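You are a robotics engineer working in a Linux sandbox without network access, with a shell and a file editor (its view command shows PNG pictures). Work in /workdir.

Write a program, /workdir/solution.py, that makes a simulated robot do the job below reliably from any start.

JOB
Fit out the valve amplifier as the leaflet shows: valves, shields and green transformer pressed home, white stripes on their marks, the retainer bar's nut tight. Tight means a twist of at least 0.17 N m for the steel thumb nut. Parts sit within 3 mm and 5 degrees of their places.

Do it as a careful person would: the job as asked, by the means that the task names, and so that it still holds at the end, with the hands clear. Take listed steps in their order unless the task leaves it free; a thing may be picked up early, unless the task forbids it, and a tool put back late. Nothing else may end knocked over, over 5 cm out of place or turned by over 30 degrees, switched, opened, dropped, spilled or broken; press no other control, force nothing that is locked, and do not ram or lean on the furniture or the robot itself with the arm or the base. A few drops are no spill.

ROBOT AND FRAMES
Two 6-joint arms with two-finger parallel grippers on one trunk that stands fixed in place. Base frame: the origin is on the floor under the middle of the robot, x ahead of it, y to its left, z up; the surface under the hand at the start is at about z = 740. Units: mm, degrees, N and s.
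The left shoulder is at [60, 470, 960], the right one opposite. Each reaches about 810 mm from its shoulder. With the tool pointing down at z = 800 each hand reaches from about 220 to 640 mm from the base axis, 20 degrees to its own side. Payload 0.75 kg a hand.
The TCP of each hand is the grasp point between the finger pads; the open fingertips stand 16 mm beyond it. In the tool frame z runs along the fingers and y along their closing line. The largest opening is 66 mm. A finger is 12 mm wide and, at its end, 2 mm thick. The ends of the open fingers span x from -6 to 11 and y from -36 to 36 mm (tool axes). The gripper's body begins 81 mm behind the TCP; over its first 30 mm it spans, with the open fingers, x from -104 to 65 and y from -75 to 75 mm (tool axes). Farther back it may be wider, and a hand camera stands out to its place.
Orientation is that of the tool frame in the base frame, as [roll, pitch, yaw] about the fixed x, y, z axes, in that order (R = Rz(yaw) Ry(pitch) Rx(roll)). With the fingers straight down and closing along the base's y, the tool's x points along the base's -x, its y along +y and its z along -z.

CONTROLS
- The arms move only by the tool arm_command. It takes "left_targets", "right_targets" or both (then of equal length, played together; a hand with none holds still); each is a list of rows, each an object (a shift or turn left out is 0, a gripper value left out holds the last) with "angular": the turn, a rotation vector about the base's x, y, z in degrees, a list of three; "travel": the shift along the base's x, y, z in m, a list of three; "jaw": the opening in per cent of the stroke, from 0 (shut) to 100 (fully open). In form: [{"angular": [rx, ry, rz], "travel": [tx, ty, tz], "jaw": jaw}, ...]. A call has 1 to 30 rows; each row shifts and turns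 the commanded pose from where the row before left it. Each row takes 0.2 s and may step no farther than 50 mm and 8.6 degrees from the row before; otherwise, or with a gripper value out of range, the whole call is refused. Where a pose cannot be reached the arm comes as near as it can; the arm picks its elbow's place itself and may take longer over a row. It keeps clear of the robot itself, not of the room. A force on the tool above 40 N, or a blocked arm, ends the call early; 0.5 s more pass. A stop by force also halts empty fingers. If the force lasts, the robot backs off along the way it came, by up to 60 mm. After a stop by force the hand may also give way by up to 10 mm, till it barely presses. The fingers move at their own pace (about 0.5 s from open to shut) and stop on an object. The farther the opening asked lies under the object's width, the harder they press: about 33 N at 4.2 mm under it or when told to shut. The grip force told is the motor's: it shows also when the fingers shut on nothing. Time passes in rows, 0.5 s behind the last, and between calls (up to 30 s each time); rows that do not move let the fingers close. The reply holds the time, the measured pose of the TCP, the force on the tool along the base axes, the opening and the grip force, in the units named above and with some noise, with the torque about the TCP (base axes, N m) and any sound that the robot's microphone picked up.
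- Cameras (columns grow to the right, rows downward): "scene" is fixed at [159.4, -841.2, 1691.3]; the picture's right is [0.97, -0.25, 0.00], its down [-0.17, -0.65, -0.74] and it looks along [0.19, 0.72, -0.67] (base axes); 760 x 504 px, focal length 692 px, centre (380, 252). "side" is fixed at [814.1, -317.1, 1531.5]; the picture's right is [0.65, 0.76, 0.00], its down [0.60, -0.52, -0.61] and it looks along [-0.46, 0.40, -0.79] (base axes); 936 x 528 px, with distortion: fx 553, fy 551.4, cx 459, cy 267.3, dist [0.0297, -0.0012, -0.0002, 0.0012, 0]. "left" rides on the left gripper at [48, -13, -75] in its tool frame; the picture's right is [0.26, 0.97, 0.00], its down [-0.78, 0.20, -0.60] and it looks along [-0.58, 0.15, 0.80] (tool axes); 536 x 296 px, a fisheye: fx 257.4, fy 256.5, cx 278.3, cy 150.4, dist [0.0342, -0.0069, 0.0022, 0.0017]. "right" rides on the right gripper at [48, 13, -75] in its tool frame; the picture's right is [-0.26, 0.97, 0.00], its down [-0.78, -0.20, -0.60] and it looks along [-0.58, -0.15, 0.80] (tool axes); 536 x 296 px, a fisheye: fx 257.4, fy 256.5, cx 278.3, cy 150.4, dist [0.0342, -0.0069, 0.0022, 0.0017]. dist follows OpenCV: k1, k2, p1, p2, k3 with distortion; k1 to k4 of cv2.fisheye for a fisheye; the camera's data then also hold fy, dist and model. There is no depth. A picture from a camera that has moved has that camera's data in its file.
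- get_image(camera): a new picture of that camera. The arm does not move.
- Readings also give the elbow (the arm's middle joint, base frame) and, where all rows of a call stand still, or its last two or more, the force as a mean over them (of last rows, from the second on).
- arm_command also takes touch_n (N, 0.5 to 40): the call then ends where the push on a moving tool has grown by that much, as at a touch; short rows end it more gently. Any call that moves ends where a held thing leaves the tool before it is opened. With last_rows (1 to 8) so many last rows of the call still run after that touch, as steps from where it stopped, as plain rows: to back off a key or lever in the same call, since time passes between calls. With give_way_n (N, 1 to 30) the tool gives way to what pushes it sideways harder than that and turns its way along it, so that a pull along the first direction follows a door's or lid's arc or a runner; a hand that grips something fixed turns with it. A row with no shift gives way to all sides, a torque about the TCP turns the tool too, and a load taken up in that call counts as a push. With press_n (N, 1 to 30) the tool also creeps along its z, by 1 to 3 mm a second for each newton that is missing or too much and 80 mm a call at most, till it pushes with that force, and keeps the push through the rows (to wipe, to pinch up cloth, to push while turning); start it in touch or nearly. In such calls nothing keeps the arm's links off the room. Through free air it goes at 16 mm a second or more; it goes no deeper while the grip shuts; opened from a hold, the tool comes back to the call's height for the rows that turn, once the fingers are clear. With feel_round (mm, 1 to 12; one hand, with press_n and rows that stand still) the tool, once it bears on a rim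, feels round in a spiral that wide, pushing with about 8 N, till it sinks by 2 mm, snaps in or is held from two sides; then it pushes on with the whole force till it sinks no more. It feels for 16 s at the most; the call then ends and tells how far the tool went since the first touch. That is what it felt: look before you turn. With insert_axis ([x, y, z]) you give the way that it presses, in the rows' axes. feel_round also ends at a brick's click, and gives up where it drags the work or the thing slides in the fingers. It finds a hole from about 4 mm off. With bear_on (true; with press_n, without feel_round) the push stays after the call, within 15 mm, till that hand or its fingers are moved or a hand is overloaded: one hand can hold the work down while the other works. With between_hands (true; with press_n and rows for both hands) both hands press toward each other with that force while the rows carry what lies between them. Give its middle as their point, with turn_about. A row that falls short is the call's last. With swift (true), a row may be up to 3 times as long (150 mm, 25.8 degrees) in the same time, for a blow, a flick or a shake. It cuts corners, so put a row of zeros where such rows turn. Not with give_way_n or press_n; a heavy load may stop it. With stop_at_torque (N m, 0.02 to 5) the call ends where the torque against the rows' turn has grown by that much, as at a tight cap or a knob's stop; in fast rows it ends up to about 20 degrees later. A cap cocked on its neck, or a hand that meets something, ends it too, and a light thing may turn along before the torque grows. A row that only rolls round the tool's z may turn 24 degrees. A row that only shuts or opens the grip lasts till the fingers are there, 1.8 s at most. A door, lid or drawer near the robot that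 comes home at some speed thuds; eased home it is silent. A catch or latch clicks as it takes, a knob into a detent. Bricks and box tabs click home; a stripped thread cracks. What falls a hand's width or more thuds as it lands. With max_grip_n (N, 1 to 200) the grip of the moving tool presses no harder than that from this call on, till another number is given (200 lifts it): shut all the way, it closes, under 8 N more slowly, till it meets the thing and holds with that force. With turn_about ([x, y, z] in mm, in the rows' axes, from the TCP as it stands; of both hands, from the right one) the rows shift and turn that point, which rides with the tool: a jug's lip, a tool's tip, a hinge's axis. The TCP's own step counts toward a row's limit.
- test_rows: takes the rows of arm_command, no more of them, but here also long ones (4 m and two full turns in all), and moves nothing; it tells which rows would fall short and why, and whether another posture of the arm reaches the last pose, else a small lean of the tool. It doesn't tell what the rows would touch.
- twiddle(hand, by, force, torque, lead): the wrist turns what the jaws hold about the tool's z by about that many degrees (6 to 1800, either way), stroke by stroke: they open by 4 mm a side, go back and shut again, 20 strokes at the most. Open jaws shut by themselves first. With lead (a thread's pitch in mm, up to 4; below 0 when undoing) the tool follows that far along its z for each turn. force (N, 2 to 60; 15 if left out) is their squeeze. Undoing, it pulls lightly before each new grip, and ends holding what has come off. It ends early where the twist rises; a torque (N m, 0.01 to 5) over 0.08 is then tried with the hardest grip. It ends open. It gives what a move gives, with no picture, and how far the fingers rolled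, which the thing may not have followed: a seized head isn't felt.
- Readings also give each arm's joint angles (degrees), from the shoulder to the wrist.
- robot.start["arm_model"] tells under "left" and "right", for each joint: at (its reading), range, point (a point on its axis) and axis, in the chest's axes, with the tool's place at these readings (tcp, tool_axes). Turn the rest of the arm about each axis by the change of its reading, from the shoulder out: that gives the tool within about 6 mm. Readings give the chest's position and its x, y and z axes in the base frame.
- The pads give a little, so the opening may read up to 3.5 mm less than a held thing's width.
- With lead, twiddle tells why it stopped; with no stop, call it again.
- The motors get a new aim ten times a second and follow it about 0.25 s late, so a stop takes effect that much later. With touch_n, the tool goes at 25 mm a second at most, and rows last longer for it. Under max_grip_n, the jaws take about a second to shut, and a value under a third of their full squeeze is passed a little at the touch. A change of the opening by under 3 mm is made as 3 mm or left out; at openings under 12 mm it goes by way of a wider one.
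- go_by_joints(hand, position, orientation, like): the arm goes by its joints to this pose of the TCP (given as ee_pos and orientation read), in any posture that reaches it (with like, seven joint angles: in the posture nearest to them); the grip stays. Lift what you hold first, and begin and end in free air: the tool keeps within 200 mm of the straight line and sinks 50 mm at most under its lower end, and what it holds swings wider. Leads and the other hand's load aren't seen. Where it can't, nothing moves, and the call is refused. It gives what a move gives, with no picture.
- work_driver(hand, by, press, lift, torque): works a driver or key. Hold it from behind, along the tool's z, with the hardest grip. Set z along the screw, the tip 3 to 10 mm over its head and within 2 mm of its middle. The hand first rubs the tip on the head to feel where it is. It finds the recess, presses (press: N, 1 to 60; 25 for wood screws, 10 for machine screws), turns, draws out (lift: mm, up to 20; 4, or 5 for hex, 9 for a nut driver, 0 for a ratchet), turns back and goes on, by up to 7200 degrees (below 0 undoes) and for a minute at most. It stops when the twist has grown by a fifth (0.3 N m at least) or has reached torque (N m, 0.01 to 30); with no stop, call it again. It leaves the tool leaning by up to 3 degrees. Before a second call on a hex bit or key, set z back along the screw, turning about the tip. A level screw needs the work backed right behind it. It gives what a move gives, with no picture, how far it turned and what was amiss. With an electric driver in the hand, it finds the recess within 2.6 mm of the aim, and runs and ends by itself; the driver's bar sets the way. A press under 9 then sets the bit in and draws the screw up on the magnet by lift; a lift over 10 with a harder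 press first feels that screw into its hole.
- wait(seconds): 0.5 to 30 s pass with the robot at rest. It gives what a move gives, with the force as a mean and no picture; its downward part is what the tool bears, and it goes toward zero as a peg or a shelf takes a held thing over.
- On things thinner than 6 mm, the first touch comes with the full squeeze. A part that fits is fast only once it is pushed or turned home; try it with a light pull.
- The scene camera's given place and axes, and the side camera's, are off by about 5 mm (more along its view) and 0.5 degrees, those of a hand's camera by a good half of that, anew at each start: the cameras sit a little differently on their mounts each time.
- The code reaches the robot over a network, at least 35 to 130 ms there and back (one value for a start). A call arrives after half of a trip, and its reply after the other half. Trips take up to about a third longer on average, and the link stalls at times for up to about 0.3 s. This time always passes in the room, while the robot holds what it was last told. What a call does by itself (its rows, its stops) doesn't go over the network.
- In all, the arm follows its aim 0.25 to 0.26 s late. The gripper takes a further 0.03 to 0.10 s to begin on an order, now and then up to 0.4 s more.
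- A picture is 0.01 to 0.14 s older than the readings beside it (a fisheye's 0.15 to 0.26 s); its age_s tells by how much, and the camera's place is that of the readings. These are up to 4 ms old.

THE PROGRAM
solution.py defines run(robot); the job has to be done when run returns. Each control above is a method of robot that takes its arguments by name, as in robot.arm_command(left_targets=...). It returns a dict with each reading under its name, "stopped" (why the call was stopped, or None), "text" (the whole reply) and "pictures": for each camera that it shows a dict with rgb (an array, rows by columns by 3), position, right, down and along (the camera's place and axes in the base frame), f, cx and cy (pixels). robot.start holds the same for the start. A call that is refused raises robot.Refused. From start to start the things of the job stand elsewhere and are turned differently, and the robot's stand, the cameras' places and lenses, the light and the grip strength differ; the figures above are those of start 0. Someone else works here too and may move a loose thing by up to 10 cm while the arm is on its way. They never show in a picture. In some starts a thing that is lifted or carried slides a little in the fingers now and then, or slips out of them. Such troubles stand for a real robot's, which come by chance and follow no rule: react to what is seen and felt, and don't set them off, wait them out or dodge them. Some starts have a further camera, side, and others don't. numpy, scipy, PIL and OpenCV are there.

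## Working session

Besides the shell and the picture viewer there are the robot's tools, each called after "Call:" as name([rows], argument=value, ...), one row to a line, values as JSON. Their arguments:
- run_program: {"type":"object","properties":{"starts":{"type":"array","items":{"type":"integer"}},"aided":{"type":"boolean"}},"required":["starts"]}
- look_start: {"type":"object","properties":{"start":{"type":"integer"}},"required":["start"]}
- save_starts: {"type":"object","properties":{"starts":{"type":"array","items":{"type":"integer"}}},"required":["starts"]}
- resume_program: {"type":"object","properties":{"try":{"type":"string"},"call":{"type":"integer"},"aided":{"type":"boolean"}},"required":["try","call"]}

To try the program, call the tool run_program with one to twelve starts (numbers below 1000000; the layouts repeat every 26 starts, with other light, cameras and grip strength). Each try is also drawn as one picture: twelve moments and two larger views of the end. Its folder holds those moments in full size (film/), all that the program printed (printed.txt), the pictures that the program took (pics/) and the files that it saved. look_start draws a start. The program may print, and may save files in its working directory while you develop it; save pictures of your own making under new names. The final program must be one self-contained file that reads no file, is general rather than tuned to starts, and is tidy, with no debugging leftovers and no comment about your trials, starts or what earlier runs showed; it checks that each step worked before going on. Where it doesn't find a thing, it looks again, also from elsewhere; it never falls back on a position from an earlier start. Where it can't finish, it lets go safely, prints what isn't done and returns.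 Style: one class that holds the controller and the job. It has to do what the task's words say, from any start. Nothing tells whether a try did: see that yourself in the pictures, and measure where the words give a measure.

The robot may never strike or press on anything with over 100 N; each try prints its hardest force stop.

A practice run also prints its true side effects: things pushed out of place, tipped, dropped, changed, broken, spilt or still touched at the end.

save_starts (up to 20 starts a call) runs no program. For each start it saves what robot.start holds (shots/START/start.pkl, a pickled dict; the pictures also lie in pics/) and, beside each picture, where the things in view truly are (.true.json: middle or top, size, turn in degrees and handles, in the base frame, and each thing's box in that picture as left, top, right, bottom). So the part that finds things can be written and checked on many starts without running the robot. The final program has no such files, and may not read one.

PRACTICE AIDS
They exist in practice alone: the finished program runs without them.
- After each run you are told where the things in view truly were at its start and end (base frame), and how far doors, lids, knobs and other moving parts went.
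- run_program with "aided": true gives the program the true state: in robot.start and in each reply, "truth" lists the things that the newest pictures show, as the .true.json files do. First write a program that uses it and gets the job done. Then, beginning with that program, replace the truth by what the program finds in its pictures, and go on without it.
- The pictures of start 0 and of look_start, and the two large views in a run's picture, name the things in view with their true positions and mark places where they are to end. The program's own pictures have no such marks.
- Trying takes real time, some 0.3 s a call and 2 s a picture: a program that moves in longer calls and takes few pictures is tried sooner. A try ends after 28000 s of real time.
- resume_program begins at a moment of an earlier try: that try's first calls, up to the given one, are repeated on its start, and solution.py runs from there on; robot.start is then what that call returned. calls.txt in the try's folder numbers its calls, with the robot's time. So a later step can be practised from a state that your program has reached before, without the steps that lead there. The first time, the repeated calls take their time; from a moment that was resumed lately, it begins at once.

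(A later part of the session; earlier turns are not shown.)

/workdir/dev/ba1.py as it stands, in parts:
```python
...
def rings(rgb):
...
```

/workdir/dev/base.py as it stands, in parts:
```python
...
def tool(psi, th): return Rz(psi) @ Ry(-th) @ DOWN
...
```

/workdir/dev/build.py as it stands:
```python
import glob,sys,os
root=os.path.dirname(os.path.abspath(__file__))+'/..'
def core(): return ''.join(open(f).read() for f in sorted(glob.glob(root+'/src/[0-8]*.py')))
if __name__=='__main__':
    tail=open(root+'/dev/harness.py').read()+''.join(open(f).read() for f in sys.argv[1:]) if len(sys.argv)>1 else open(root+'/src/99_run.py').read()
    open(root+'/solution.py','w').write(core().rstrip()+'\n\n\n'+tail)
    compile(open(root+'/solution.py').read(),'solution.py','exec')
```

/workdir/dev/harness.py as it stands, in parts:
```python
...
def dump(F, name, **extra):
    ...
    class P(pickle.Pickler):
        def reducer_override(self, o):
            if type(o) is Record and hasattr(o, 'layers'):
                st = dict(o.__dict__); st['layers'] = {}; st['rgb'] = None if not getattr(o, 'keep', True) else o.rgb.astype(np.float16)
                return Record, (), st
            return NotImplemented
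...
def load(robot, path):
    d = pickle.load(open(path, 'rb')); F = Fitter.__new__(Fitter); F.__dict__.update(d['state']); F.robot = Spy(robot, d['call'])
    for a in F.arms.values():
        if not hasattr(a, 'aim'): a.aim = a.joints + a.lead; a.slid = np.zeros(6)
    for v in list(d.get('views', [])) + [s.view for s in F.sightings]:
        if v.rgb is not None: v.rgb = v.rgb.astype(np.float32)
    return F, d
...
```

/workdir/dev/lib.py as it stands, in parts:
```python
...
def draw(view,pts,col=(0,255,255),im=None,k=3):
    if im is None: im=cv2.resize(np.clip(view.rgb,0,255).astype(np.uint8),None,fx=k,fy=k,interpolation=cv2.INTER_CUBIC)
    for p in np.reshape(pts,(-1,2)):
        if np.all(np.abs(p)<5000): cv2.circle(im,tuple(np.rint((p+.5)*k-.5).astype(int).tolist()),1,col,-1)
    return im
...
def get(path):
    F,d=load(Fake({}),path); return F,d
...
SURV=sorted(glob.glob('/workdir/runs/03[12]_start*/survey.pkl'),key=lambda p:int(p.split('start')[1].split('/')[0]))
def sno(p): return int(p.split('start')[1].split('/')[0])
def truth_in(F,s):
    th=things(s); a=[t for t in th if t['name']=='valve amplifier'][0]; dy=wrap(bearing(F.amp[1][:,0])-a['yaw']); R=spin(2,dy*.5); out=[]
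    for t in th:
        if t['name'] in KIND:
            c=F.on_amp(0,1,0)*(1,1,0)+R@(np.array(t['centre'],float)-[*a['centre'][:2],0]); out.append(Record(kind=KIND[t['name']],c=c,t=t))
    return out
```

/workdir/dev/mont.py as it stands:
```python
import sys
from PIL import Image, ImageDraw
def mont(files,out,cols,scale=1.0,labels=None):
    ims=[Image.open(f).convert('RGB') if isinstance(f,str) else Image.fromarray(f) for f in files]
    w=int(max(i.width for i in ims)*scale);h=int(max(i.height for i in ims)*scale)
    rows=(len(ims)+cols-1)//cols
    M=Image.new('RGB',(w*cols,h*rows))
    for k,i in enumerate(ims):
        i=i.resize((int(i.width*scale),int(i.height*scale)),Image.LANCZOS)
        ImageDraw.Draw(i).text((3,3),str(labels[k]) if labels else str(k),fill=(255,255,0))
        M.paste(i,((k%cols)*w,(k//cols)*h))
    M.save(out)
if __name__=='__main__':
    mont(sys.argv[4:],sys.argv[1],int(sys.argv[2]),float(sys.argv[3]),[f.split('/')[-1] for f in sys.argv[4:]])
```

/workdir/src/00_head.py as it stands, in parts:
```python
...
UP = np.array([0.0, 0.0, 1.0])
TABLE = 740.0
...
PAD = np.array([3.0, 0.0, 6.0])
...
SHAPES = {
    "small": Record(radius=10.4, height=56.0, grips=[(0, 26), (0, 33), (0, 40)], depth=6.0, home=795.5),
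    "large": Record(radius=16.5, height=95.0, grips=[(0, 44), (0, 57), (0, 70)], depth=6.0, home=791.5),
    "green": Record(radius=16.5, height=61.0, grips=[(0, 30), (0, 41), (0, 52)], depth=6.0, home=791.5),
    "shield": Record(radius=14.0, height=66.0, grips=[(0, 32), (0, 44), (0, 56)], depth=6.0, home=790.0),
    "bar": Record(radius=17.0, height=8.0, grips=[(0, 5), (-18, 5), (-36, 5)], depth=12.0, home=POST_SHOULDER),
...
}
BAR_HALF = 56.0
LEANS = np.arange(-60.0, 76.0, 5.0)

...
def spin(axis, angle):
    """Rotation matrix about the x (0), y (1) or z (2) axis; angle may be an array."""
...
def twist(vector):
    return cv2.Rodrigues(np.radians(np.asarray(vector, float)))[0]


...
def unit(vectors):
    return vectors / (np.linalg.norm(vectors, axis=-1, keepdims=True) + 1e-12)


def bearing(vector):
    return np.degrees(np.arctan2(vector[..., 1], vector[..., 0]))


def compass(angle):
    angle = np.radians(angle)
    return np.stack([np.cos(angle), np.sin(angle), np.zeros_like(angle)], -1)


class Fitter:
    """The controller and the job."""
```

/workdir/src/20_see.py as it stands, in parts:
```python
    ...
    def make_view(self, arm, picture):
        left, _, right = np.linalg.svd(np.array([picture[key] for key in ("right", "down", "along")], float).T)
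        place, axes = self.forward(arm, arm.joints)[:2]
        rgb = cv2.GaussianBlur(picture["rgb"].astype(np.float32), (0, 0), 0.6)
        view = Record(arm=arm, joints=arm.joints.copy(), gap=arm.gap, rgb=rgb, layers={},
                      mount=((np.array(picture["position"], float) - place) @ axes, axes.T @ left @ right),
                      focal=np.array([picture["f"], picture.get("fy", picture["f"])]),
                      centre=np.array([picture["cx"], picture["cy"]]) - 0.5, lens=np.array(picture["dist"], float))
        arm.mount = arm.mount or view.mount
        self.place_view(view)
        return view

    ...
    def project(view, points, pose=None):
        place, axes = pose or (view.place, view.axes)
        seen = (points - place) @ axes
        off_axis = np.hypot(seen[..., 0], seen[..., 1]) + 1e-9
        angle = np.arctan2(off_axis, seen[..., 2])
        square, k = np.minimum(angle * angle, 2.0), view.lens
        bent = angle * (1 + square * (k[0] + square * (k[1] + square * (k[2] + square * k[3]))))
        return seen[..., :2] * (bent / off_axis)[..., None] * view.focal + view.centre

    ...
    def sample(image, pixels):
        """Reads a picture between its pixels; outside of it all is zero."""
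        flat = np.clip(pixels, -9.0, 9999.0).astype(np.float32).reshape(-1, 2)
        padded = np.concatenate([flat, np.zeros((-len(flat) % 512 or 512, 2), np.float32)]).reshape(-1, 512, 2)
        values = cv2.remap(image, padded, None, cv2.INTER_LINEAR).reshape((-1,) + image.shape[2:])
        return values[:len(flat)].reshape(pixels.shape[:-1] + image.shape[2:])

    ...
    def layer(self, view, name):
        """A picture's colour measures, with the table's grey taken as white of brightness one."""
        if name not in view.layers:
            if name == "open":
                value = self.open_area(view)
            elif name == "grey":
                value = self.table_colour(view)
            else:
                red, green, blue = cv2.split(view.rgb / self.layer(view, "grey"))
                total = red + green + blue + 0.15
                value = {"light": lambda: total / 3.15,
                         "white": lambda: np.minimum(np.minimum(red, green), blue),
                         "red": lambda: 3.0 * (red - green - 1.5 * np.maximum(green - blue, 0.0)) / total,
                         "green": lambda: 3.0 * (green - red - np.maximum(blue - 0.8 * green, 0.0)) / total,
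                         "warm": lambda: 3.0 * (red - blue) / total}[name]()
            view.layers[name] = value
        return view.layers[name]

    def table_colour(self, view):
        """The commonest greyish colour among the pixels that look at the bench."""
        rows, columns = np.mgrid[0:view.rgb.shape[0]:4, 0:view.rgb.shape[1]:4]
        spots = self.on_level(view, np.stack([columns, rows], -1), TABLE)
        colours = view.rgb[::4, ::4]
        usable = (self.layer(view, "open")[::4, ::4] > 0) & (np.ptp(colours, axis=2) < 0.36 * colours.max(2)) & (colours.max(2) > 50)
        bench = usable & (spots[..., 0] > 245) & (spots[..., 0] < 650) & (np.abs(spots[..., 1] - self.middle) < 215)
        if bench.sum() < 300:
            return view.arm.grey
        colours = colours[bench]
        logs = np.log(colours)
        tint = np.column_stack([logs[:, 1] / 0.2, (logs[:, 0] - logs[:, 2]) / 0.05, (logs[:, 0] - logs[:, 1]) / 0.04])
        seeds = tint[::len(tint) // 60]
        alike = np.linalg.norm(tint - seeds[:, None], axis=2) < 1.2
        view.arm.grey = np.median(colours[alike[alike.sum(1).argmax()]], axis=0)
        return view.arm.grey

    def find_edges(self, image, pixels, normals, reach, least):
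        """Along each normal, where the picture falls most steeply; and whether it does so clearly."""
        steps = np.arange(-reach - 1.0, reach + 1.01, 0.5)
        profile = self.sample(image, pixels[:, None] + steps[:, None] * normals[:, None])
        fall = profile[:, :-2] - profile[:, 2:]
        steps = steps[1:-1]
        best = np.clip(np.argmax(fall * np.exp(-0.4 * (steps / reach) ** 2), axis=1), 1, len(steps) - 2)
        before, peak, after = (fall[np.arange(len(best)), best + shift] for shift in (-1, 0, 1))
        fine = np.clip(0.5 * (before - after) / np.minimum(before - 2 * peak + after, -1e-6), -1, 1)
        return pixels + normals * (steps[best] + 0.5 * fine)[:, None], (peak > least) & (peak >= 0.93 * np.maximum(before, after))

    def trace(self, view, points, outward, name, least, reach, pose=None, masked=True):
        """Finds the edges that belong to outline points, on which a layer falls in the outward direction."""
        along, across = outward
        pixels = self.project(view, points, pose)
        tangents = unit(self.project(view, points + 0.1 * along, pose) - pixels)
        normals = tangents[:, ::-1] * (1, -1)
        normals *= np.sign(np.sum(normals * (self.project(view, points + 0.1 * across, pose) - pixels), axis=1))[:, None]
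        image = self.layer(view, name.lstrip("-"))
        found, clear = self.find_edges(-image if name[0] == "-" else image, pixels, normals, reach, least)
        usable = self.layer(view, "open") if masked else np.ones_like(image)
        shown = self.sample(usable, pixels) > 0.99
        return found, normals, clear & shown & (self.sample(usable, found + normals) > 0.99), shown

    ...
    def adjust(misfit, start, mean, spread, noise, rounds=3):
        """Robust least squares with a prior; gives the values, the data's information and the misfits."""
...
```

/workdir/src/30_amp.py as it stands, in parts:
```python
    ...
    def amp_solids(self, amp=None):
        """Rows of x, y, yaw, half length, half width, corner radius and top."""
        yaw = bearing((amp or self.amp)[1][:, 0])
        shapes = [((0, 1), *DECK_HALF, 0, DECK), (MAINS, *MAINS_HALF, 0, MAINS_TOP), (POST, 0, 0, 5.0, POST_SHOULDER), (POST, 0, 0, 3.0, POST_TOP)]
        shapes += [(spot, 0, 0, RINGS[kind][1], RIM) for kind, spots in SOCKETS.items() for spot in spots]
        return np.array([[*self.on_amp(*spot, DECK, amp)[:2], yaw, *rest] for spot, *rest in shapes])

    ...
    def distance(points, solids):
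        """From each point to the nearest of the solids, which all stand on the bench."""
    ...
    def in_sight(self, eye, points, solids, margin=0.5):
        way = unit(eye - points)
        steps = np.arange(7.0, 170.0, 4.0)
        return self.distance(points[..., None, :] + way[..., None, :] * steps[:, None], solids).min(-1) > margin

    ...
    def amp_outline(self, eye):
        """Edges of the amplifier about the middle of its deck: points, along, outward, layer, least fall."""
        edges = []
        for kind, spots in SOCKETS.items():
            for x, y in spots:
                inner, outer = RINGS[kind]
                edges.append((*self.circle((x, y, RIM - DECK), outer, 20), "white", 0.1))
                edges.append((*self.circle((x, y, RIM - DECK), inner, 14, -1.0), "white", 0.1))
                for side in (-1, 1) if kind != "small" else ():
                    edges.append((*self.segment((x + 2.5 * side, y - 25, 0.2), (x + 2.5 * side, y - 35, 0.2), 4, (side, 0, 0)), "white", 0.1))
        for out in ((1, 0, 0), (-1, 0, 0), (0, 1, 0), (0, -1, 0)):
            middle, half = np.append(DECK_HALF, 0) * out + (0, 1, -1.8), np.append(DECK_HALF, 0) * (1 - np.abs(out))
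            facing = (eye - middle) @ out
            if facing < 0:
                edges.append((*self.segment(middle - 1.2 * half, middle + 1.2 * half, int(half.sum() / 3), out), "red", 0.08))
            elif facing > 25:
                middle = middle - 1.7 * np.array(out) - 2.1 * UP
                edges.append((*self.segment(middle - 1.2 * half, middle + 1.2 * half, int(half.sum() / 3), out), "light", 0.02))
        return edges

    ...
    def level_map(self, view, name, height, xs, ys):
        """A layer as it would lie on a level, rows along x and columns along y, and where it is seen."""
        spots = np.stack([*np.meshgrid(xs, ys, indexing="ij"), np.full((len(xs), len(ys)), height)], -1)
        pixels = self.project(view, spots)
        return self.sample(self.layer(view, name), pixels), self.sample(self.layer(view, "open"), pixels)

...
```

View /tmp/m.png

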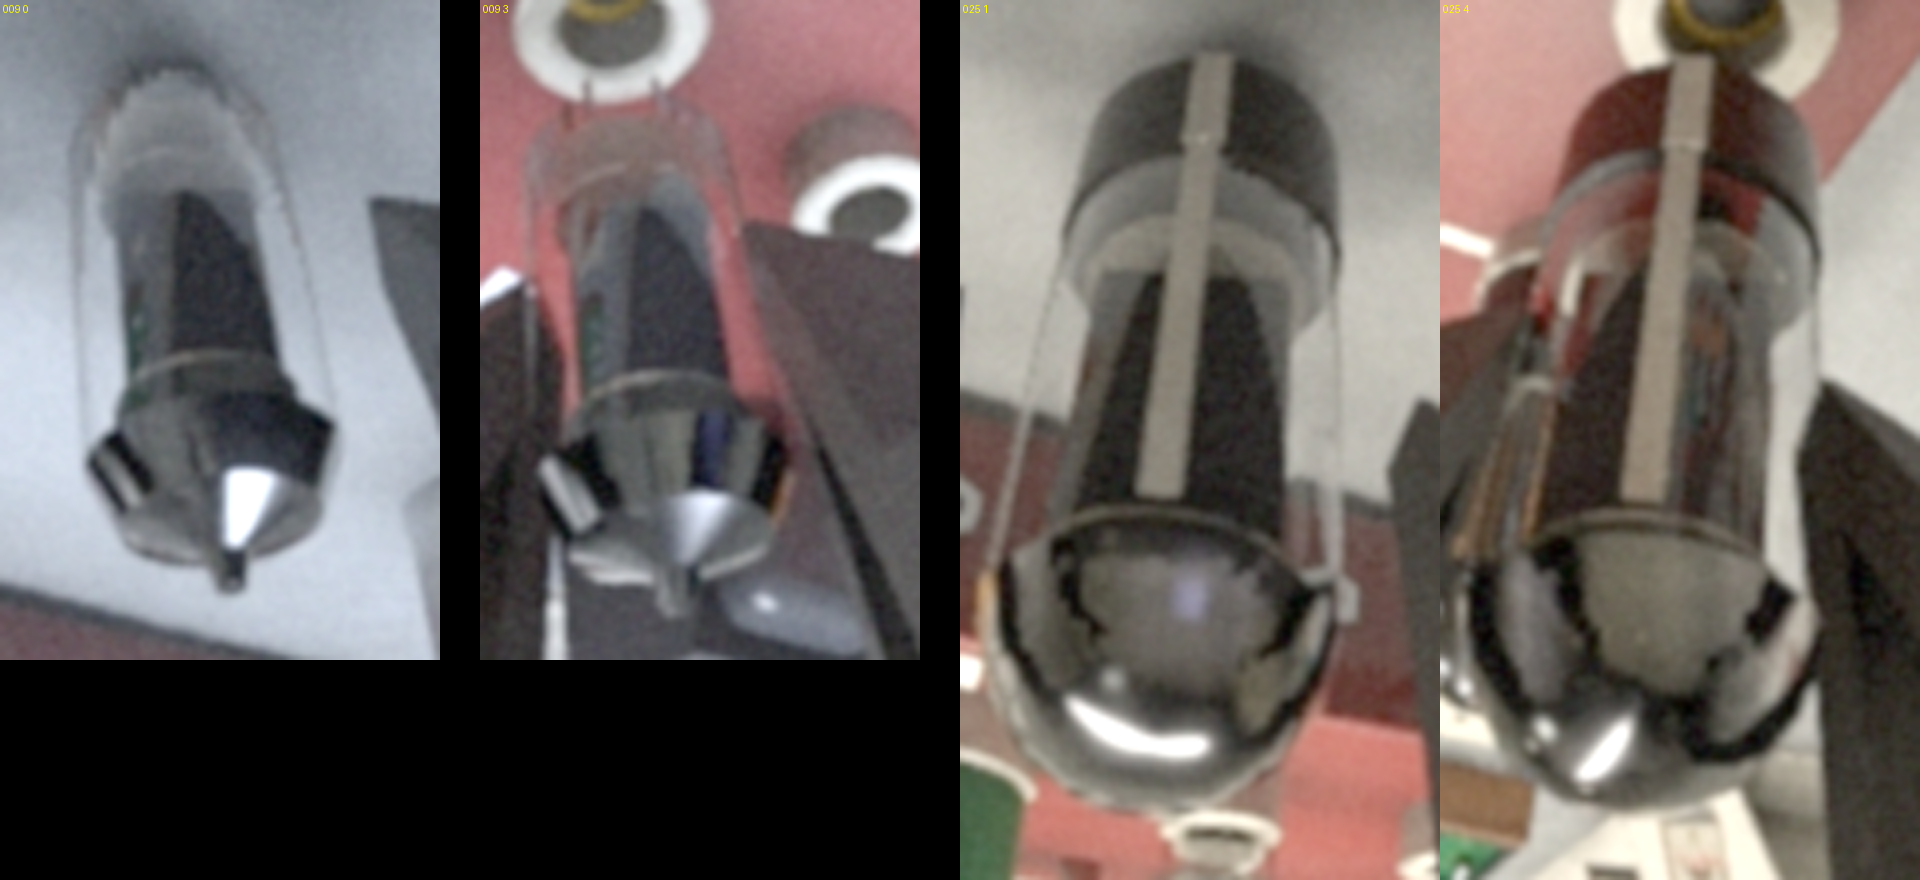

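```bash
cd /workdir; python3 - <<'E'
s=open('src/00_head.py').read()
s=s.replace('''class Fitter:
    """The controller and the job."""
''','''def rings(*circles, at=0.0):
    """Points on level circles, each given by its radius and height."""
    return np.vstack([radius * compass(np.arange(0.0, 360.0, 7.5)) + (at, 0.0, z) for radius, z in circles])


def slab(half_x, half_y, *heights):
    return np.array([(x, y, z) for x in (-half_x, half_x) for y in (-half_y, half_y) for z in heights])


# How the things look, as convex pieces: points, the layer that is higher inside, edge points, slack in mm.
LOOKS = {
    "small": [(rings((10.1, 43.5), (7.5, 49.5), (1.5, 53.0)), "-light", 20, 0.1), (rings((5.5, 16.0), (5.5, 43.0)), "-light", 20, 1.0)],
    "large": [(rings((16.5, 11.0), (16.5, 31.0)), "-light", 24, 0.1), (rings((9.5, 31.0), (9.5, 79.0)), "-light", 16, 2.0),
              (rings(*((15.5 * np.cos(a), 79.0 + 15.5 * np.sin(a)) for a in np.linspace(0.0, 1.5, 9))), "-light", 24, 0.1)],
    "green": [(rings((16.5, 11.0), (16.5, 61.0)), "green", 48, 0.1)],
    "shield": [(rings((14.0, 0.0), (14.0, 66.0)), "any", 32, 0.1), (rings((14.0, 66.0)), "any", 16, 0.1), (rings((6.0, 66.0)), "-light", 20, 0.1)],
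    "nut": [(rings((12.0, 0.0), (12.0, 14.0)), "any", 20, 0.3), (rings((11.7, 14.0)), "any", 16, 0.3), (rings((3.0, 14.0)), "-light", 16, 0.1)],
    "bar": [(slab(BAR_HALF, 17.0, 0.0, 8.0), "warm", 48, 0.1), (rings((13.0, 8.0), at=-37.0), "any", 12, 0.1),
            (rings((13.0, 8.0), at=37.0), "any", 12, 0.1), (rings((3.3, 8.0)), "-light", 8, 0.1)],
    "rack": [(slab(105.0, 55.0, 0.0, 22.0), "warm", 64, 0.5)],
}


class Fitter:
    """The controller and the job."""
''')
open('src/00_head.py','w').write(s)
s=open('src/20_see.py').read()
s=s.replace('''        rgb = cv2.GaussianBlur(picture["rgb"].astype(np.float32), (0, 0), 0.6)
        view = Record(arm=arm, joints=arm.joints.copy(), gap=arm.gap, rgb=rgb, layers={},''','''        view = Record(arm=arm, joints=arm.joints.copy(), gap=arm.gap, rgb=picture["rgb"], layers={},''')
s=s.replace('''                red, green, blue = cv2.split(view.rgb / self.layer(view, "grey"))
''','''                colour = cv2.GaussianBlur(view.rgb / self.layer(view, "grey"), (0, 0), 0.6)
                red, green, blue = cv2.split(colour)
''')
s=s.replace('''                         "white": lambda''','''                         "any": lambda: np.sqrt(colour + 0.05),
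                         "vivid": lambda: 3.0 * np.ptp(colour, axis=2) / total + np.maximum(0.6 - total / 3.15, 0.0),
                         "white": lambda''')
s=s.replace("colours = view.rgb[::4, ::4]\n","colours = cv2.blur(view.rgb.astype(np.float32), (3, 3))[::4, ::4]\n")
s=s.replace('''        fall = profile[:, :-2] - profile[:, 2:]
''','''        fall = profile[:, :-2] - profile[:, 2:]
        fall = fall if image.ndim == 2 else np.linalg.norm(fall, axis=2)
''')
s=s.replace("else np.ones_like(image)","else np.ones(image.shape[:2], np.float32)")
s=s.replace('''        seen = (points - place) @ axes
''','''        seen = ((points - place).reshape(-1, 3) @ axes).reshape(np.broadcast_shapes(np.shape(points), np.shape(place)))
''')
open('src/20_see.py','w').write(s)
s=open('dev/harness.py').read()
s=s.replace("st['rgb'] = None if not getattr(o, 'keep', True) else o.rgb.astype(np.float16)","st['rgb'] = np.clip(o.rgb, 0, 255).astype(np.uint8)")
s=s.replace("v.rgb = v.rgb.astype(np.float32)","v.rgb = np.clip(np.rint(v.rgb), 0, 255).astype(np.uint8)")
open('dev/harness.py','w').write(s)
E
cat > src/35_parts.py <<'E'

    # ---------------------------------------------------------------- finding the parts

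    @staticmethod
    def outline(kind, eye):
        """For each piece of a thing seen from `eye`: outline points, the ways along and out, and which are exposed."""
        ahead = unit(LOOKS[kind][0][0].mean(0) - eye)
        aside = unit(np.cross(ahead, (0.01, 0.02, 1.0)))
        basis = np.column_stack([aside, np.cross(ahead, aside)])

        def flat(points):
            return (100.0 * (points - eye) @ basis / ((points - eye) @ ahead)[:, None]).astype(np.float32)

        hulls = [points[cv2.convexHull(flat(points), returnPoints=False)[:, 0]] for points, *_ in LOOKS[kind]]
        edges = []
        for hull, (_, name, count, _) in zip(hulls, LOOKS[kind]):
            loop = np.vstack([hull, hull[:1]])
            run = np.append(0.0, np.cumsum(np.linalg.norm(np.diff(flat(loop), axis=0), axis=1)))
            stops = (np.arange(count) + 0.5) * run[-1] / count
            points = np.column_stack([np.interp(stops, run, column) for column in loop.T])
            along = unit(np.diff(loop, axis=0))[np.searchsorted(run, stops) - 1]
            across = unit(np.cross(along, points - eye))
            across *= np.sign(np.sum(across * (points - hull.mean(0)), axis=1))[:, None]
            exposed = np.full(count, np.ptp(hull[:, 2]) > 0.1 or unit(eye - hull.mean(0))[2] > 0.25)
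            for other, look in zip(hulls, LOOKS[kind]):
                if other is not hull and look[1] == name != "any":
                    exposed &= [cv2.pointPolygonTest(flat(other), spot, True) < 0.0 for spot in flat(points + 1.5 * across).tolist()]
            edges.append((points, along, across, exposed))
        return edges

    def consensus(self, views, name, points, share=0.5):
        """A quantile of what the views show of a layer at each point; infinite where none sees it."""
        values = np.full((len(views),) + points.shape[:-1], np.inf, np.float32)
        for row, view in zip(values, views):
            pixels = self.project(view, points)
            seen = (self.sample(self.layer(view, "open"), pixels) > 0.99) & (np.linalg.norm(points - view.place, axis=-1) < 480.0)
            row[seen] = self.sample(self.layer(view, name), pixels[seen])
        values.sort(0)
        ranks = np.rint(share * np.maximum(np.isfinite(values).sum(0) - 1, 0)).astype(int)
        return np.take_along_axis(values, ranks[None], 0)[0]

    def match(self, views, kind, feet, frames, grain, solids):
        """How clearly the outline of a thing shows in the views at each of these poses."""
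        middle = UP * np.vstack([look[0] for look in LOOKS[kind]])[:, 2].max() / 2
        slopes = np.arange(-85.0, 90.0, 10.0) if kind not in ("bar", "rack") else np.full(18, 89.0)
        if kind not in self.outlines:
            self.outlines[kind] = [self.outline(kind, middle + 300.0 * spin(1, -slope)[:, 0]) for slope in slopes]
        middles = feet + frames @ middle
        total, weight = np.zeros(len(feet)), np.full(len(feet), 0.5)
        for view in views:
            far = np.linalg.norm(middles - view.place, axis=1)
            seen = np.flatnonzero((self.sample(self.layer(view, "open"), self.project(view, middles)) > 0.99) & (far < 480.0))
            seen = seen[self.in_sight(view.place, middles[seen], solids)]
            eyes = unit(np.einsum("ni,nij->nj", view.place - middles[seen], frames[seen]))
            bins = np.minimum(np.degrees(np.arcsin(eyes[:, 2])) // 10 + 9, 17).astype(int)
            facing = frames[seen] @ spin(2, bearing(eyes) * (slopes[0] < 0))
            score, count = np.zeros(len(seen)), np.zeros(len(seen))
            for index, (_, name, _, _) in enumerate(LOOKS[kind]):
                points, _, across, exposed = (np.array(column)[:, ::2] for column in zip(*(edges[index] for edges in self.outlines[kind])))
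                pairs = np.concatenate([points - grain * across, points + grain * across], 1)[bins]
                pixels = self.project(view, feet[seen, None] + pairs @ np.swapaxes(facing, 1, 2))
                inside, outside = np.split(self.sample(self.layer(view, name.lstrip("-")), pixels), 2, 1)
                step = np.linalg.norm(inside - outside, axis=2) - 0.05 if name == "any" else (inside - outside) * (-1 if name[0] == "-" else 1)
                usable = exposed[bins] & np.logical_and(*np.split(self.sample(self.layer(view, "open"), pixels) > 0.99, 2, 1))
                score += np.sum(np.clip(step / 0.3, -1.0, 1.0) * usable, axis=1)
                count += usable.sum(1)
            trust = (300.0 / far[seen]) ** 2 / 25.0
            total[seen] += trust * score
            weight[seen] += trust * count
        return total / weight

    def fit(self, views, kind, foot, frame, spread, reaches=(5, 3, 2), pivot=0.0, solids=None):
        """Fits a thing's pose to its edges, from a guess that may be off by `spread` (shifts and turns about a pivot)."""
        centre = foot + pivot * frame[:, 2]

        def posed(values):
            turn = twist(values[3:])
            return centre + values[:3] + turn @ (foot - centre), turn @ frame

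        values, spread = np.zeros(6), np.array(spread, float)
        for reach in reaches:
            place, axes = posed(values)
            tracks, expected = [], 0
            for view in views:
                scale = view.focal[0] / np.linalg.norm(place + axes @ LOOKS[kind][0][0].mean(0) - view.place)
                for (points, along, across, exposed), (_, name, _, slack) in zip(self.outline(kind, (view.place - place) @ axes), LOOKS[kind]):
                    spots = place + points @ axes.T
                    found, normals, clear, shown = self.trace(view, spots, (along @ axes.T, across @ axes.T), name, 0.035, reach + round(slack * scale))
                    exposed = exposed if solids is None else exposed & self.in_sight(view.place, spots, solids)
                    use = clear & exposed
                    expected += np.sum(shown & exposed)
                    tracks.append((view, points[use], found[use], normals[use] / np.hypot(1.0, 2.0 * slack * scale)))

            def misfit(values):
                place, axes = posed(values)
                return np.concatenate([np.sum((self.project(view, place + points @ axes.T) - found) * normals, axis=1) for view, points, found, normals in tracks])

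            values, _, misses = self.adjust(misfit, values, np.zeros(6), spread / 2.0, 0.25 * reach, 2)
        foot, frame = posed(values)
        return Record(foot=foot, frame=frame, share=np.sum(np.abs(misses) < 1.0) / max(expected, 20), change=values)
E
cat >> dev/lib.py <<'E'
def overlay(v,kind,foot,frame,k=4,pad=14,gamma=.7,pose=None):
    place=v.place
    E=Fitter.outline(kind,(place-foot)@frame); uv=np.vstack([Fitter.project(v,foot+p[x]@frame.T) for p,_,_,x in E])
    im=cv2.resize((255*np.clip(v.rgb/235,0,1)**gamma).astype(np.uint8),None,fx=k,fy=k,interpolation=cv2.INTER_CUBIC); draw(v,uv,(255,0,255),im,k)
    a=np.clip(uv.min(0)-pad,0,None).astype(int)*k; b=np.clip(uv.max(0)+pad,20,None).astype(int)*k
    return im[min(a[1],im.shape[0]-8):b[1],min(a[0],im.shape[1]-8):b[0]]
E
cat > dev/t4.py <<'E'
from lib import *
ims=[];lab=[]
for p,i,kind,c in (('009_start0/near',0,'small',(271,-24,740)),('019_start0/near',0,'green',(393,-161,751)),('025_start0/done',1,'large',None),('025_start0/done',10,'shield',None),('027_start0/done',3,'bar',(317,-125,752)),('027_start0/done',4,'bar',(317,-125,752)),('028_start0/on',0,'nut',(263,230,740)),('028_start0/on',1,'nut',(263,230,740))):
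    F,d=get(f'../runs/{p}.pkl'); F.outlines={}; v=d['views'][i]
    if c is None: c=v.tool[0]+v.tool[1]@PAD; c[2]=740
    g=np.stack(np.meshgrid(np.arange(-14,15.),np.arange(-14,15.),[0]),-1).reshape(-1,3)+c; fr=spin(2,-80)
    sc=F.match([v],kind,g,np.tile(fr,(len(g),1,1)),1.5,[]); f=g[sc.argmax()]
    t=time.time(); r=F.fit([v],kind,f,fr,(5,5,3,.5,.5,5)); print(kind,sc.max(),f-c,r.change,r.share,time.time()-t)
    ims.append(overlay(v,kind,r.foot,r.frame,3))
mont(ims,'/tmp/m.png',4,1)
E
cd dev; python3 t4.py
```

```text
small 0.8018629319655287 [-6. -2.  0.] [-0.44  0.03 -0.48 -0.01 -0.01  0.83] 0.8387096774193549 0.0070536136627197266
green 0.8491326618910151 [-7. -4.  0.] [ 2.19  3.32 -3.29 -0.29 -0.09  0.71] 0.7916666666666666 0.004060506820678711
large 0.7887054131005008 [2. 1. 0.] [ 1.19 -0.55 -1.06  0.31  0.03 -0.4 ] 0.7555555555555555 0.011577844619750977
shield 0.5664643893633865 [0. 1. 0.] [-0.69 -2.64 -3.02  0.28 -0.12  0.54] 0.5588235294117647 0.007961511611938477
bar 0.7321992961150087 [-6.  2.  0.] [ 2.13 -6.06 -2.89  0.43  0.11  0.21] 0.75 0.009622812271118164
bar 0.6856798709544809 [-6.  2.  0.] [ 2.53 -7.07 -2.5   0.19  0.1  -0.02] 0.7125 0.010254621505737305
nut 0.10208967337970896 [  9. -13.   0.] [-2.15 -0.11 -0.05 -0.03 -0.01  0.23] 0.07692307692307693 0.00787496566772461
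nut 0.1622547693237417 [10. -6.  0.] [-1.08  3.07  0.81 -0.01 -0.    0.01] 0.17307692307692307 0.008967876434326172
```

View /tmp/m.png

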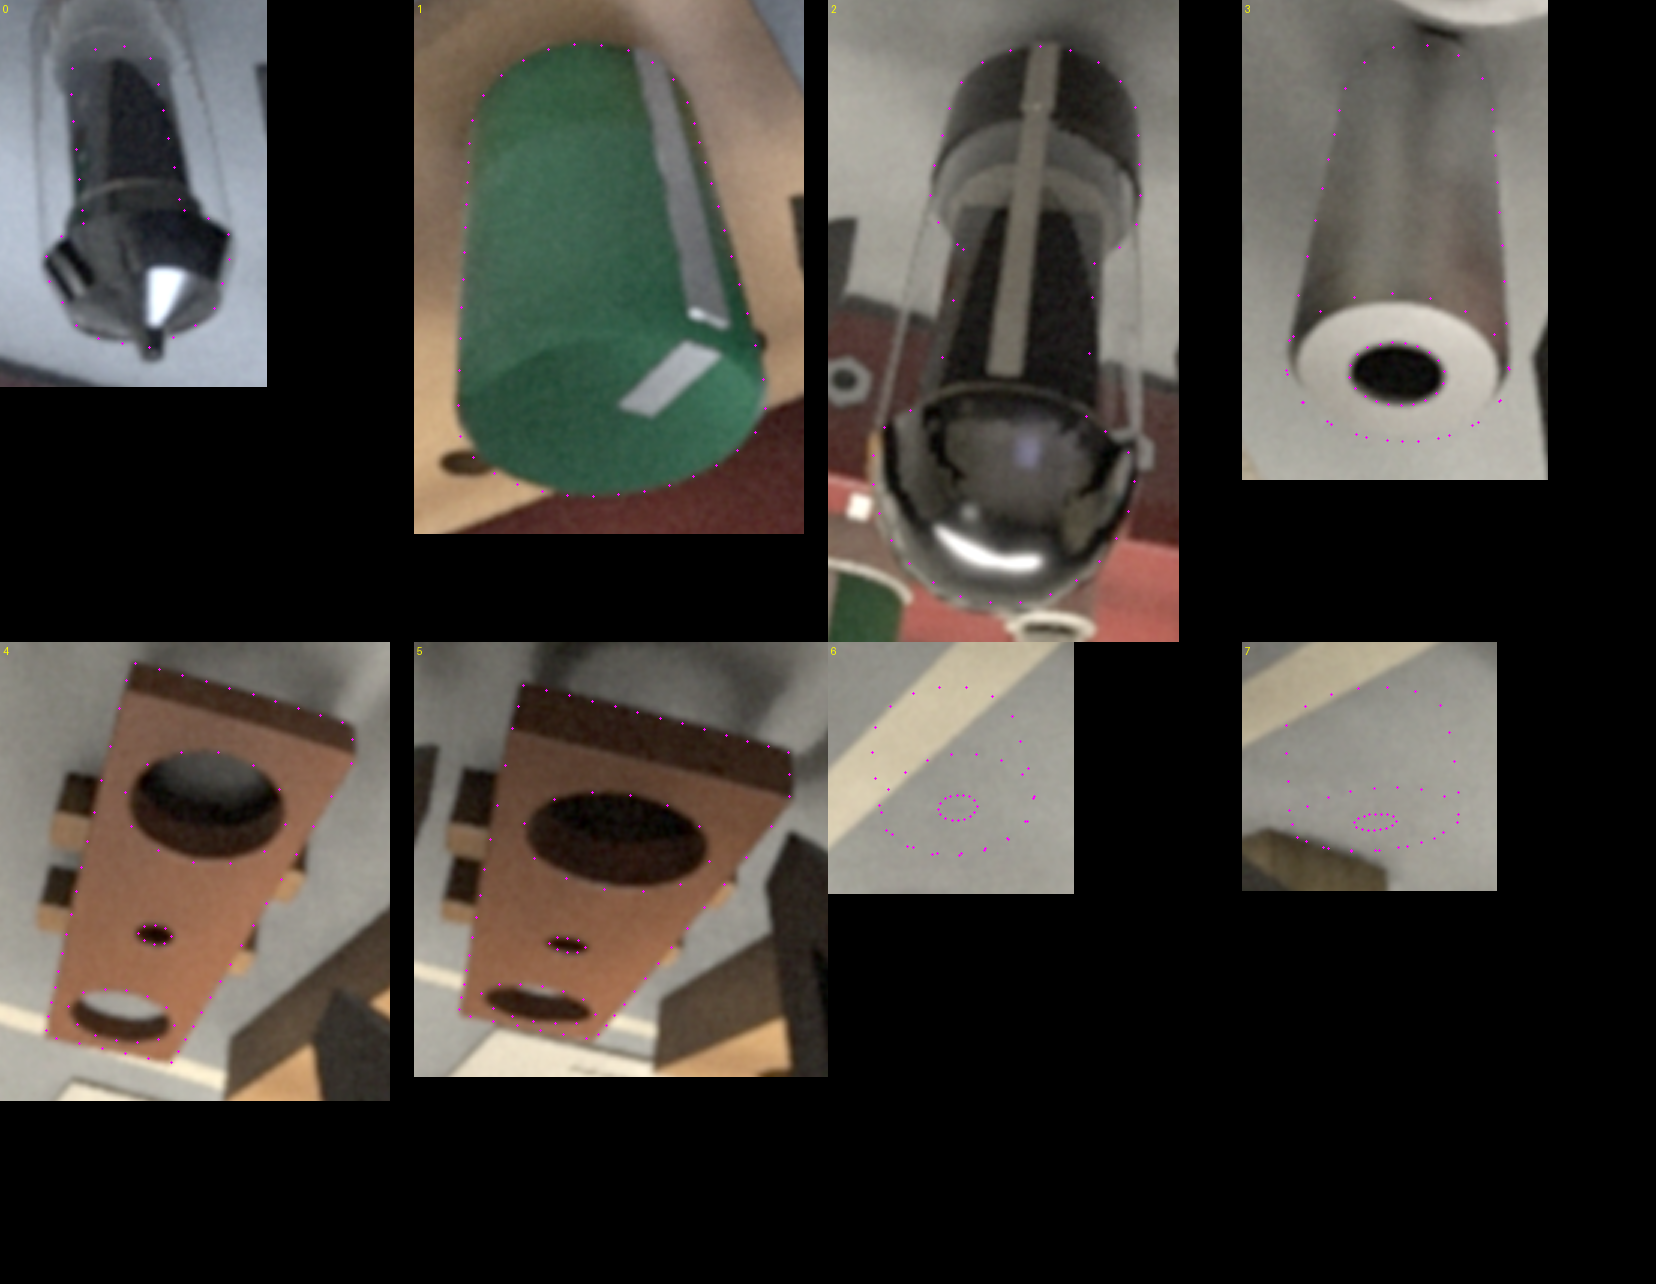

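```bash
cd /workdir; python3 - <<'E'
s=open('src/00_head.py').read()
s=s.replace('''    "shield": [(rings((14.0, 0.0), (14.0, 66.0)), "any", 32, 0.1), (rings((14.0, 66.0)), "any", 16, 0.1),''','''    "shield": [(rings((14.0, 0.0), (14.0, 64.5), (12.7, 66.0)), "any", 32, 0.1), (rings((12.7, 66.0)), "any", 16, 0.1),''')
open('src/00_head.py','w').write(s)
E
cat > dev/t5.py <<'E'
from lib import *
import matplotlib
E
cat > dev/t5.py <<'E'
from lib import *
for p in SURV:
    F,d=get(p); V=d['views']; s=sno(p)
    xs,ys=np.arange(200,780,3.),np.arange(-480,480,2.)
    P=np.stack([*np.meshgrid(xs,ys,indexing='ij'),np.full((len(xs),len(ys)),TABLE)],-1)
    L=np.minimum(F.consensus(V,'light',P),2); W=np.minimum(F.consensus(V,'vivid',P),2)
    r=np.clip(L-np.maximum(np.roll(L,6,1),np.roll(L,-6,1)),0,.2)[(xs>290)&(xs<650)].mean(0)
    a=r.argmax(); r2=r.copy(); r2[abs(ys-ys[a])<100]=0; b=r2.argmax(); lo,hi=sorted((ys[a],ys[b])); m=(lo+hi)/2
    bay=abs(ys-m)<150
    g=((abs(L-1)<.22)&(W<.15))[:,bay].mean(1); w=np.median(L[:,bay],1)
    print(s,lo,hi,hi-lo,m,r[a].round(2),r[b].round(2),'front',xs[np.argmax(g>.5)],'back',xs[np.argmax((w>1.15)&(xs>620))], w[(xs>620)][::4].round(1))
E
cd dev; time python3 t5.py
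```

```text
0 -220.0 212.0 432.0 -4.0 0.19 0.18 front 239.0 back 680.0 [0.9 1.  1.  0.9 0.9 1.3 1.4 1.3 0.5 0.5 0.6 0.5 0.5 0.5]
1 -162.0 266.0 428.0 52.0 0.17 0.11 front 245.0 back 716.0 [1.  1.  1.  1.  1.  1.  0.9 0.8 1.2 1.3 1.3 0.8 0.5 0.5]
2 -114.0 314.0 428.0 100.0 0.2 0.13 front 236.0 back 689.0 [1.  1.  1.  1.  0.9 1.  1.2 1.3 1.2 0.4 0.5 0.5 0.5 0.5]
3 -160.0 268.0 428.0 54.0 0.19 0.17 front 293.0 back 746.0 [1.  1.  1.  1.  1.  1.  1.  1.  0.9 0.9 1.1 1.2 1.3 1.3]
4 -264.0 168.0 432.0 -48.0 0.18 0.11 front 245.0 back 710.0 [1.  1.  1.  1.  1.  1.  0.9 1.1 1.3 1.4 0.9 0.8 0.7 0.5]
5 -318.0 118.0 436.0 -100.0 0.17 0.12 front 239.0 back 635.0 [1.  1.2 1.4 1.4 0.9 0.9 0.5 0.6 0.8 1.  1.  1.1 1.2 1.2]
6 -168.0 260.0 428.0 46.0 0.18 0.08 front 293.0 back 746.0 [0.7 0.8 0.9 1.  1.  1.  1.  1.  1.  0.9 1.  1.3 1.3 1.2]
7 -166.0 268.0 434.0 51.0 0.19 0.11 front 242.0 back 674.0 [0.8 0.9 0.9 0.8 1.1 1.3 1.3 0.9 0.8 0.5 0.6 0.8 0.9 0.9]
10 60.0 438.0 378.0 249.0 0.14 0.07 front 293.0 back 722.0 [0.5 0.6 0.9 0.9 1.  1.  0.9 0.8 1.  1.3 1.  0.8 0.7 0.7]
14 -268.0 162.0 430.0 -53.0 0.18 0.12 front 290.0 back 740.0 [0.9 1.  1.  1.1 1.1 1.1 1.1 1.  1.  0.9 1.3 1.4 1.4 0.8]
15 -366.0 64.0 430.0 -151.0 0.19 0.12 front 290.0 back 767.0 [0.8 0.9 0.9 1.  1.  1.  1.1 1.1 1.1 1.  1.  0.9 1.2 1.4]
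16 -268.0 166.0 434.0 -51.0 0.19 0.13 front 287.0 back 752.0 [0.9 1.  1.  0.9 0.8 0.7 0.8 0.8 0.8 0.7 1.1 1.2 1.1 0.8]
17 -214.0 216.0 430.0 1.0 0.19 0.18 front 242.0 back 698.0 [1.  1.  1.  1.  1.  0.9 1.1 1.3 1.4 1.  0.6 0.5 0.5 0.5]
18 -118.0 308.0 426.0 95.0 0.2 0.12 front 239.0 back 680.0 [1.  1.  0.9 0.8 1.1 1.2 1.3 1.1 0.8 0.8 0.7 0.7 0.9 1. ]
real	0m23.236s
user	0m22.718s
sys	0m0.261s
```

```bash
cd /workdir; cat >> src/35_parts.py <<'E'

    @staticmethod
    def grid(xs, ys, height):
        return np.stack([*np.meshgrid(xs, ys, indexing="ij"), np.full((len(xs), len(ys)), height)], -1)

    def find_bench(self, views):
        """Finds the bay between the two tapes, the bench's front edge and the foot of the leaflet."""
        xs, ys = np.arange(200.0, 800.0, 3.0), self.amp[0][1] + np.arange(-480.0, 400.0, 2.0)
        light = np.minimum(self.consensus(views, "light", self.grid(xs, ys, TABLE)), 2.0)
        ridge = np.clip(light - np.maximum(np.roll(light, 6, 1), np.roll(light, -6, 1)), 0.0, 0.2)[(xs > 290) & (xs < 650)].mean(0)
        pairs = np.interp(ys - BAY_HALF, ys, ridge) + np.interp(ys + BAY_HALF, ys, ridge)
        self.middle = ys[np.argmax(pairs * (np.abs(ys - self.amp[0][1]) < 170.0))]
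        bay = light[:, np.abs(ys - self.middle) < 170.0]
        self.front = xs[np.argmax(np.mean(np.abs(bay - 1.0) < 0.22, axis=1) > 0.5)]
        paper = (np.mean(bay > 1.15, axis=1) > 0.3) & (xs > 600.0)
        self.back = xs[paper.argmax()] - 4.0 if paper.any() else 740.0

    def candidates(self, views, kind, xs, ys, lying, solids):
        """The best few poses of a kind of thing over a patch of the bench, standing or lying."""
        tell, name, least, grain = TELLTALES[kind]
        if lying:
            levels, frames = [TABLE + SHAPES[kind].radius], spin(2, np.arange(0.0, 360.0, 20.0)) @ spin(1, 90.0)
        else:
            levels = [TABLE + tell + lift for lift in {"bar": [12.0], "shield": [0.0], "nut": [0.0], "rack": [0.0]}.get(kind, [0.0, 12.5])]
            frames = spin(2, np.arange(0.0, 180.0, 6.0) if kind in ("bar", "rack") else np.zeros(1))
        step = grain * (1.5 if lying else 1.0)
        cells = np.vstack([self.grid(np.arange(*xs, step), np.arange(*ys, step), level).reshape(-1, 3) for level in levels])
        cells = cells[self.distance(cells, solids) > -2.0]
        values = self.consensus(views, name.lstrip("-"), cells, 0.6 if name[0] == "-" else 0.4)
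        cells = cells[np.isfinite(values) & ((-values if name[0] == "-" else values) > least)]
        frames = np.tile(frames, (len(cells), 1, 1))
        cells = np.repeat(cells, len(frames) // max(len(cells), 1), axis=0)
        feet = cells - tell * frames[:, :, 2]
        scores, found = self.match(views, kind, feet, frames, grain, solids), []
        while len(found) < 3 + 2 * COUNTS.get(kind, 0) and scores.max(initial=0.0) > 0.12:
            best = scores.argmax()
            scores[np.hypot(*(cells - cells[best]).T[:2]) < 6.0 * grain] = 0.0
            near = [view for view in views if np.linalg.norm(view.place - cells[best]) < 480.0
                    and self.sample(self.layer(view, "open"), self.project(view, cells[best:best + 1]))[0] > 0.99]
            fit = self.fit(near, kind, feet[best], frames[best], (8, 8, 8, 8, 8, 20) if lying else (8, 8, 8, 0.2, 0.2, 8), (3, 2), tell, solids)
            score = self.match(near, kind, fit.foot[None], fit.frame[None], 2.0, solids)[0]
            found.append(Record(kind=kind, foot=fit.foot, frame=fit.frame, score=score, share=fit.share, home=None))
        return found
E
python3 - <<'E'
s=open('/workdir/src/00_head.py').read()
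s=s.replace('''BAR_HALF = 56.0
''','''COUNTS = {"green": 1, "large": 2, "small": 3, "shield": 3, "bar": 1, "nut": 1}
BAR_HALF, BAY_HALF = 56.0, 215.0
''')
s=s.replace('''

class Fitter:''','''
# What gives a thing away: the height of a spot on its axis, a layer, its least value there, and the step of the search.
TELLTALES = {"small": (35.0, "-light", -0.7, 2.5), "large": (22.0, "-light", -0.6, 3.0), "green": (40.0, "green", 0.25, 4.0),
             "shield": (66.0, "-light", -0.6, 2.5), "nut": (14.0, "-light", -0.9, 1.5), "bar": (8.0, "warm", 0.35, 4.0), "rack": (22.0, "warm", 0.6, 8.0)}


class Fitter:''')
s=s.replace("}\n\n# What gives","}\n# What gives")
open('/workdir/src/00_head.py','w').write(s)
s=open('/workdir/src/30_amp.py').read()
s=s.replace('''        spots = np.stack([*np.meshgrid(xs, ys, indexing="ij"), np.full((len(xs), len(ys)), height)], -1)
        pixels = self.project(view, spots)''','''        pixels = self.project(view, self.grid(xs, ys, height))''')
s=s.replace("(*self.circle","(*self.circle").replace(".min(-1) > margin",".min(-1, initial=99.0) > margin")
open('/workdir/src/30_amp.py','w').write(s)
E
cat > dev/t6.py <<'E'
from lib import *
for p in SURV:
    s=sno(p)
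    if str(s) not in sys.argv[1:]: continue
    F,d=get(p); V=d['views']; F.outlines={}; T=truth_in(F,s); F.find_bench(V); so=F.amp_solids()[:2]
    print('==',s,F.middle,F.front,F.back)
    for kind,ly in (('rack',0),('bar',0),('green',0),('large',0),('shield',0),('small',0),('small',1),('nut',0)):
        t=time.process_time(); C=F.candidates(V,kind,(F.front+5,F.back-10),(F.middle-250,F.middle+250),ly,so); out=[]
        for c in sorted(C,key=lambda c:-c.score)[:COUNTS.get(kind,1)+2]:
            h=SHAPES[kind].height if kind in SHAPES else 22; m=c.foot+c.frame[:,2]*h/2; n=min(T,key=lambda t:np.linalg.norm(t.c-m)); e=m-n.c
            out.append('%.2f/%.2f %s'%(c.score,c.share,('%s(%.0f %.0f %.0f)'%('' if n.kind==kind else n.kind,*e) if np.linalg.norm(e)<25 else '[%.0f %.0f]'%(m[0],m[1]))))
        print(kind,ly,'%.1fs'%(time.process_time()-t),' | '.join(out))
E
cd dev; (python3 t6.py 6 > /tmp/a.txt & python3 t6.py 15 > /tmp/b.txt; wait); cat /tmp/a.txt /tmp/b.txt
```

```text
== 6 46.0693860269821 293.0 739.0
rack 0 3.8s 0.60/0.64 (-3 -0 0) | 0.32/0.43 [582 -24] | 0.30/0.25 [568 -122]
bar 0 18.5s 0.66/0.70 (-1 0 -1) | 0.33/0.33 [613 -78] | 0.30/0.27 [583 -33]
green 0 0.2s 0.84/0.47 (-0 -1 1)
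large 0 1.2s 0.80/0.82 (-1 2 0) | 0.69/0.78 (-0 -1 0) | 0.32/0.41 green(-1 -1 19) | 0.29/0.28 (-16 -7 9)
shield 0 0.9s 0.73/0.83 (-1 1 -1) | 0.66/0.65 (0 2 -1) | 0.61/0.71 (0 1 -1) | 0.40/0.40 large(1 2 -14) | 0.33/0.33 large(-7 1 -14)
small 0 1.1s 0.46/0.43 large(1 0 -2) | 0.41/0.39 large(-5 -0 -8) | 0.31/0.31 [466 283] | 0.30/0.25 [624 44] | 0.30/0.29 green(-5 -9 -13)
small 1 4.6s 0.61/0.52 [615 -107] | 0.54/0.65 (-1 6 0) | 0.53/0.66 (0 0 -3) | 0.49/0.55 (-1 2 -3) | 0.42/0.46 [635 -26]
nut 0 3.7s 0.67/0.71 (-1 1 -2) | 0.40/0.30 [599 -108] | 0.39/0.28 [524 -97]
== 15 -150.07062758315107 290.0 760.0
rack 0 3.1s 0.54/0.51 [517 -281] | 0.31/0.42 [565 -331] | 0.30/0.19 [563 -278]
bar 0 15.4s 0.69/0.80 (1 -2 -1) | 0.36/0.35 [604 -280] | 0.29/0.28 [481 -320]
green 0 0.2s 0.88/0.75 (2 -2 -1)
large 0 1.0s 0.76/0.83 (1 -1 1) | 0.76/0.73 (2 0 0) | 0.76/0.86 (3 -1 -1) | 0.41/0.32 (-7 10 -1)
shield 0 0.9s 0.72/0.86 (-0 -1 -1) | 0.71/0.85 (-0 -2 -1) | 0.55/0.72 (-0 -1 -1) | 0.43/0.39 large(3 -3 -12) | 0.40/0.35 large(3 -3 -14)
small 0 1.0s 0.73/0.92 (2 -0 -0) | 0.49/0.47 large(3 -2 -3) | 0.48/0.72 (1 -2 1) | 0.48/0.53 (-8 11 1) | 0.39/0.40 large(12 -6 -11)
small 1 6.5s 0.50/0.50 [504 -312] | 0.46/0.56 (5 -4 -18) | 0.45/0.46 [579 -312] | 0.45/0.51 (0 3 1) | 0.43/0.40 [502 -221]
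nut 0 5.2s 0.74/0.82 (0 -2 -1) | 0.46/0.36 [517 -312] | 0.43/0.52 [340 -277]
```

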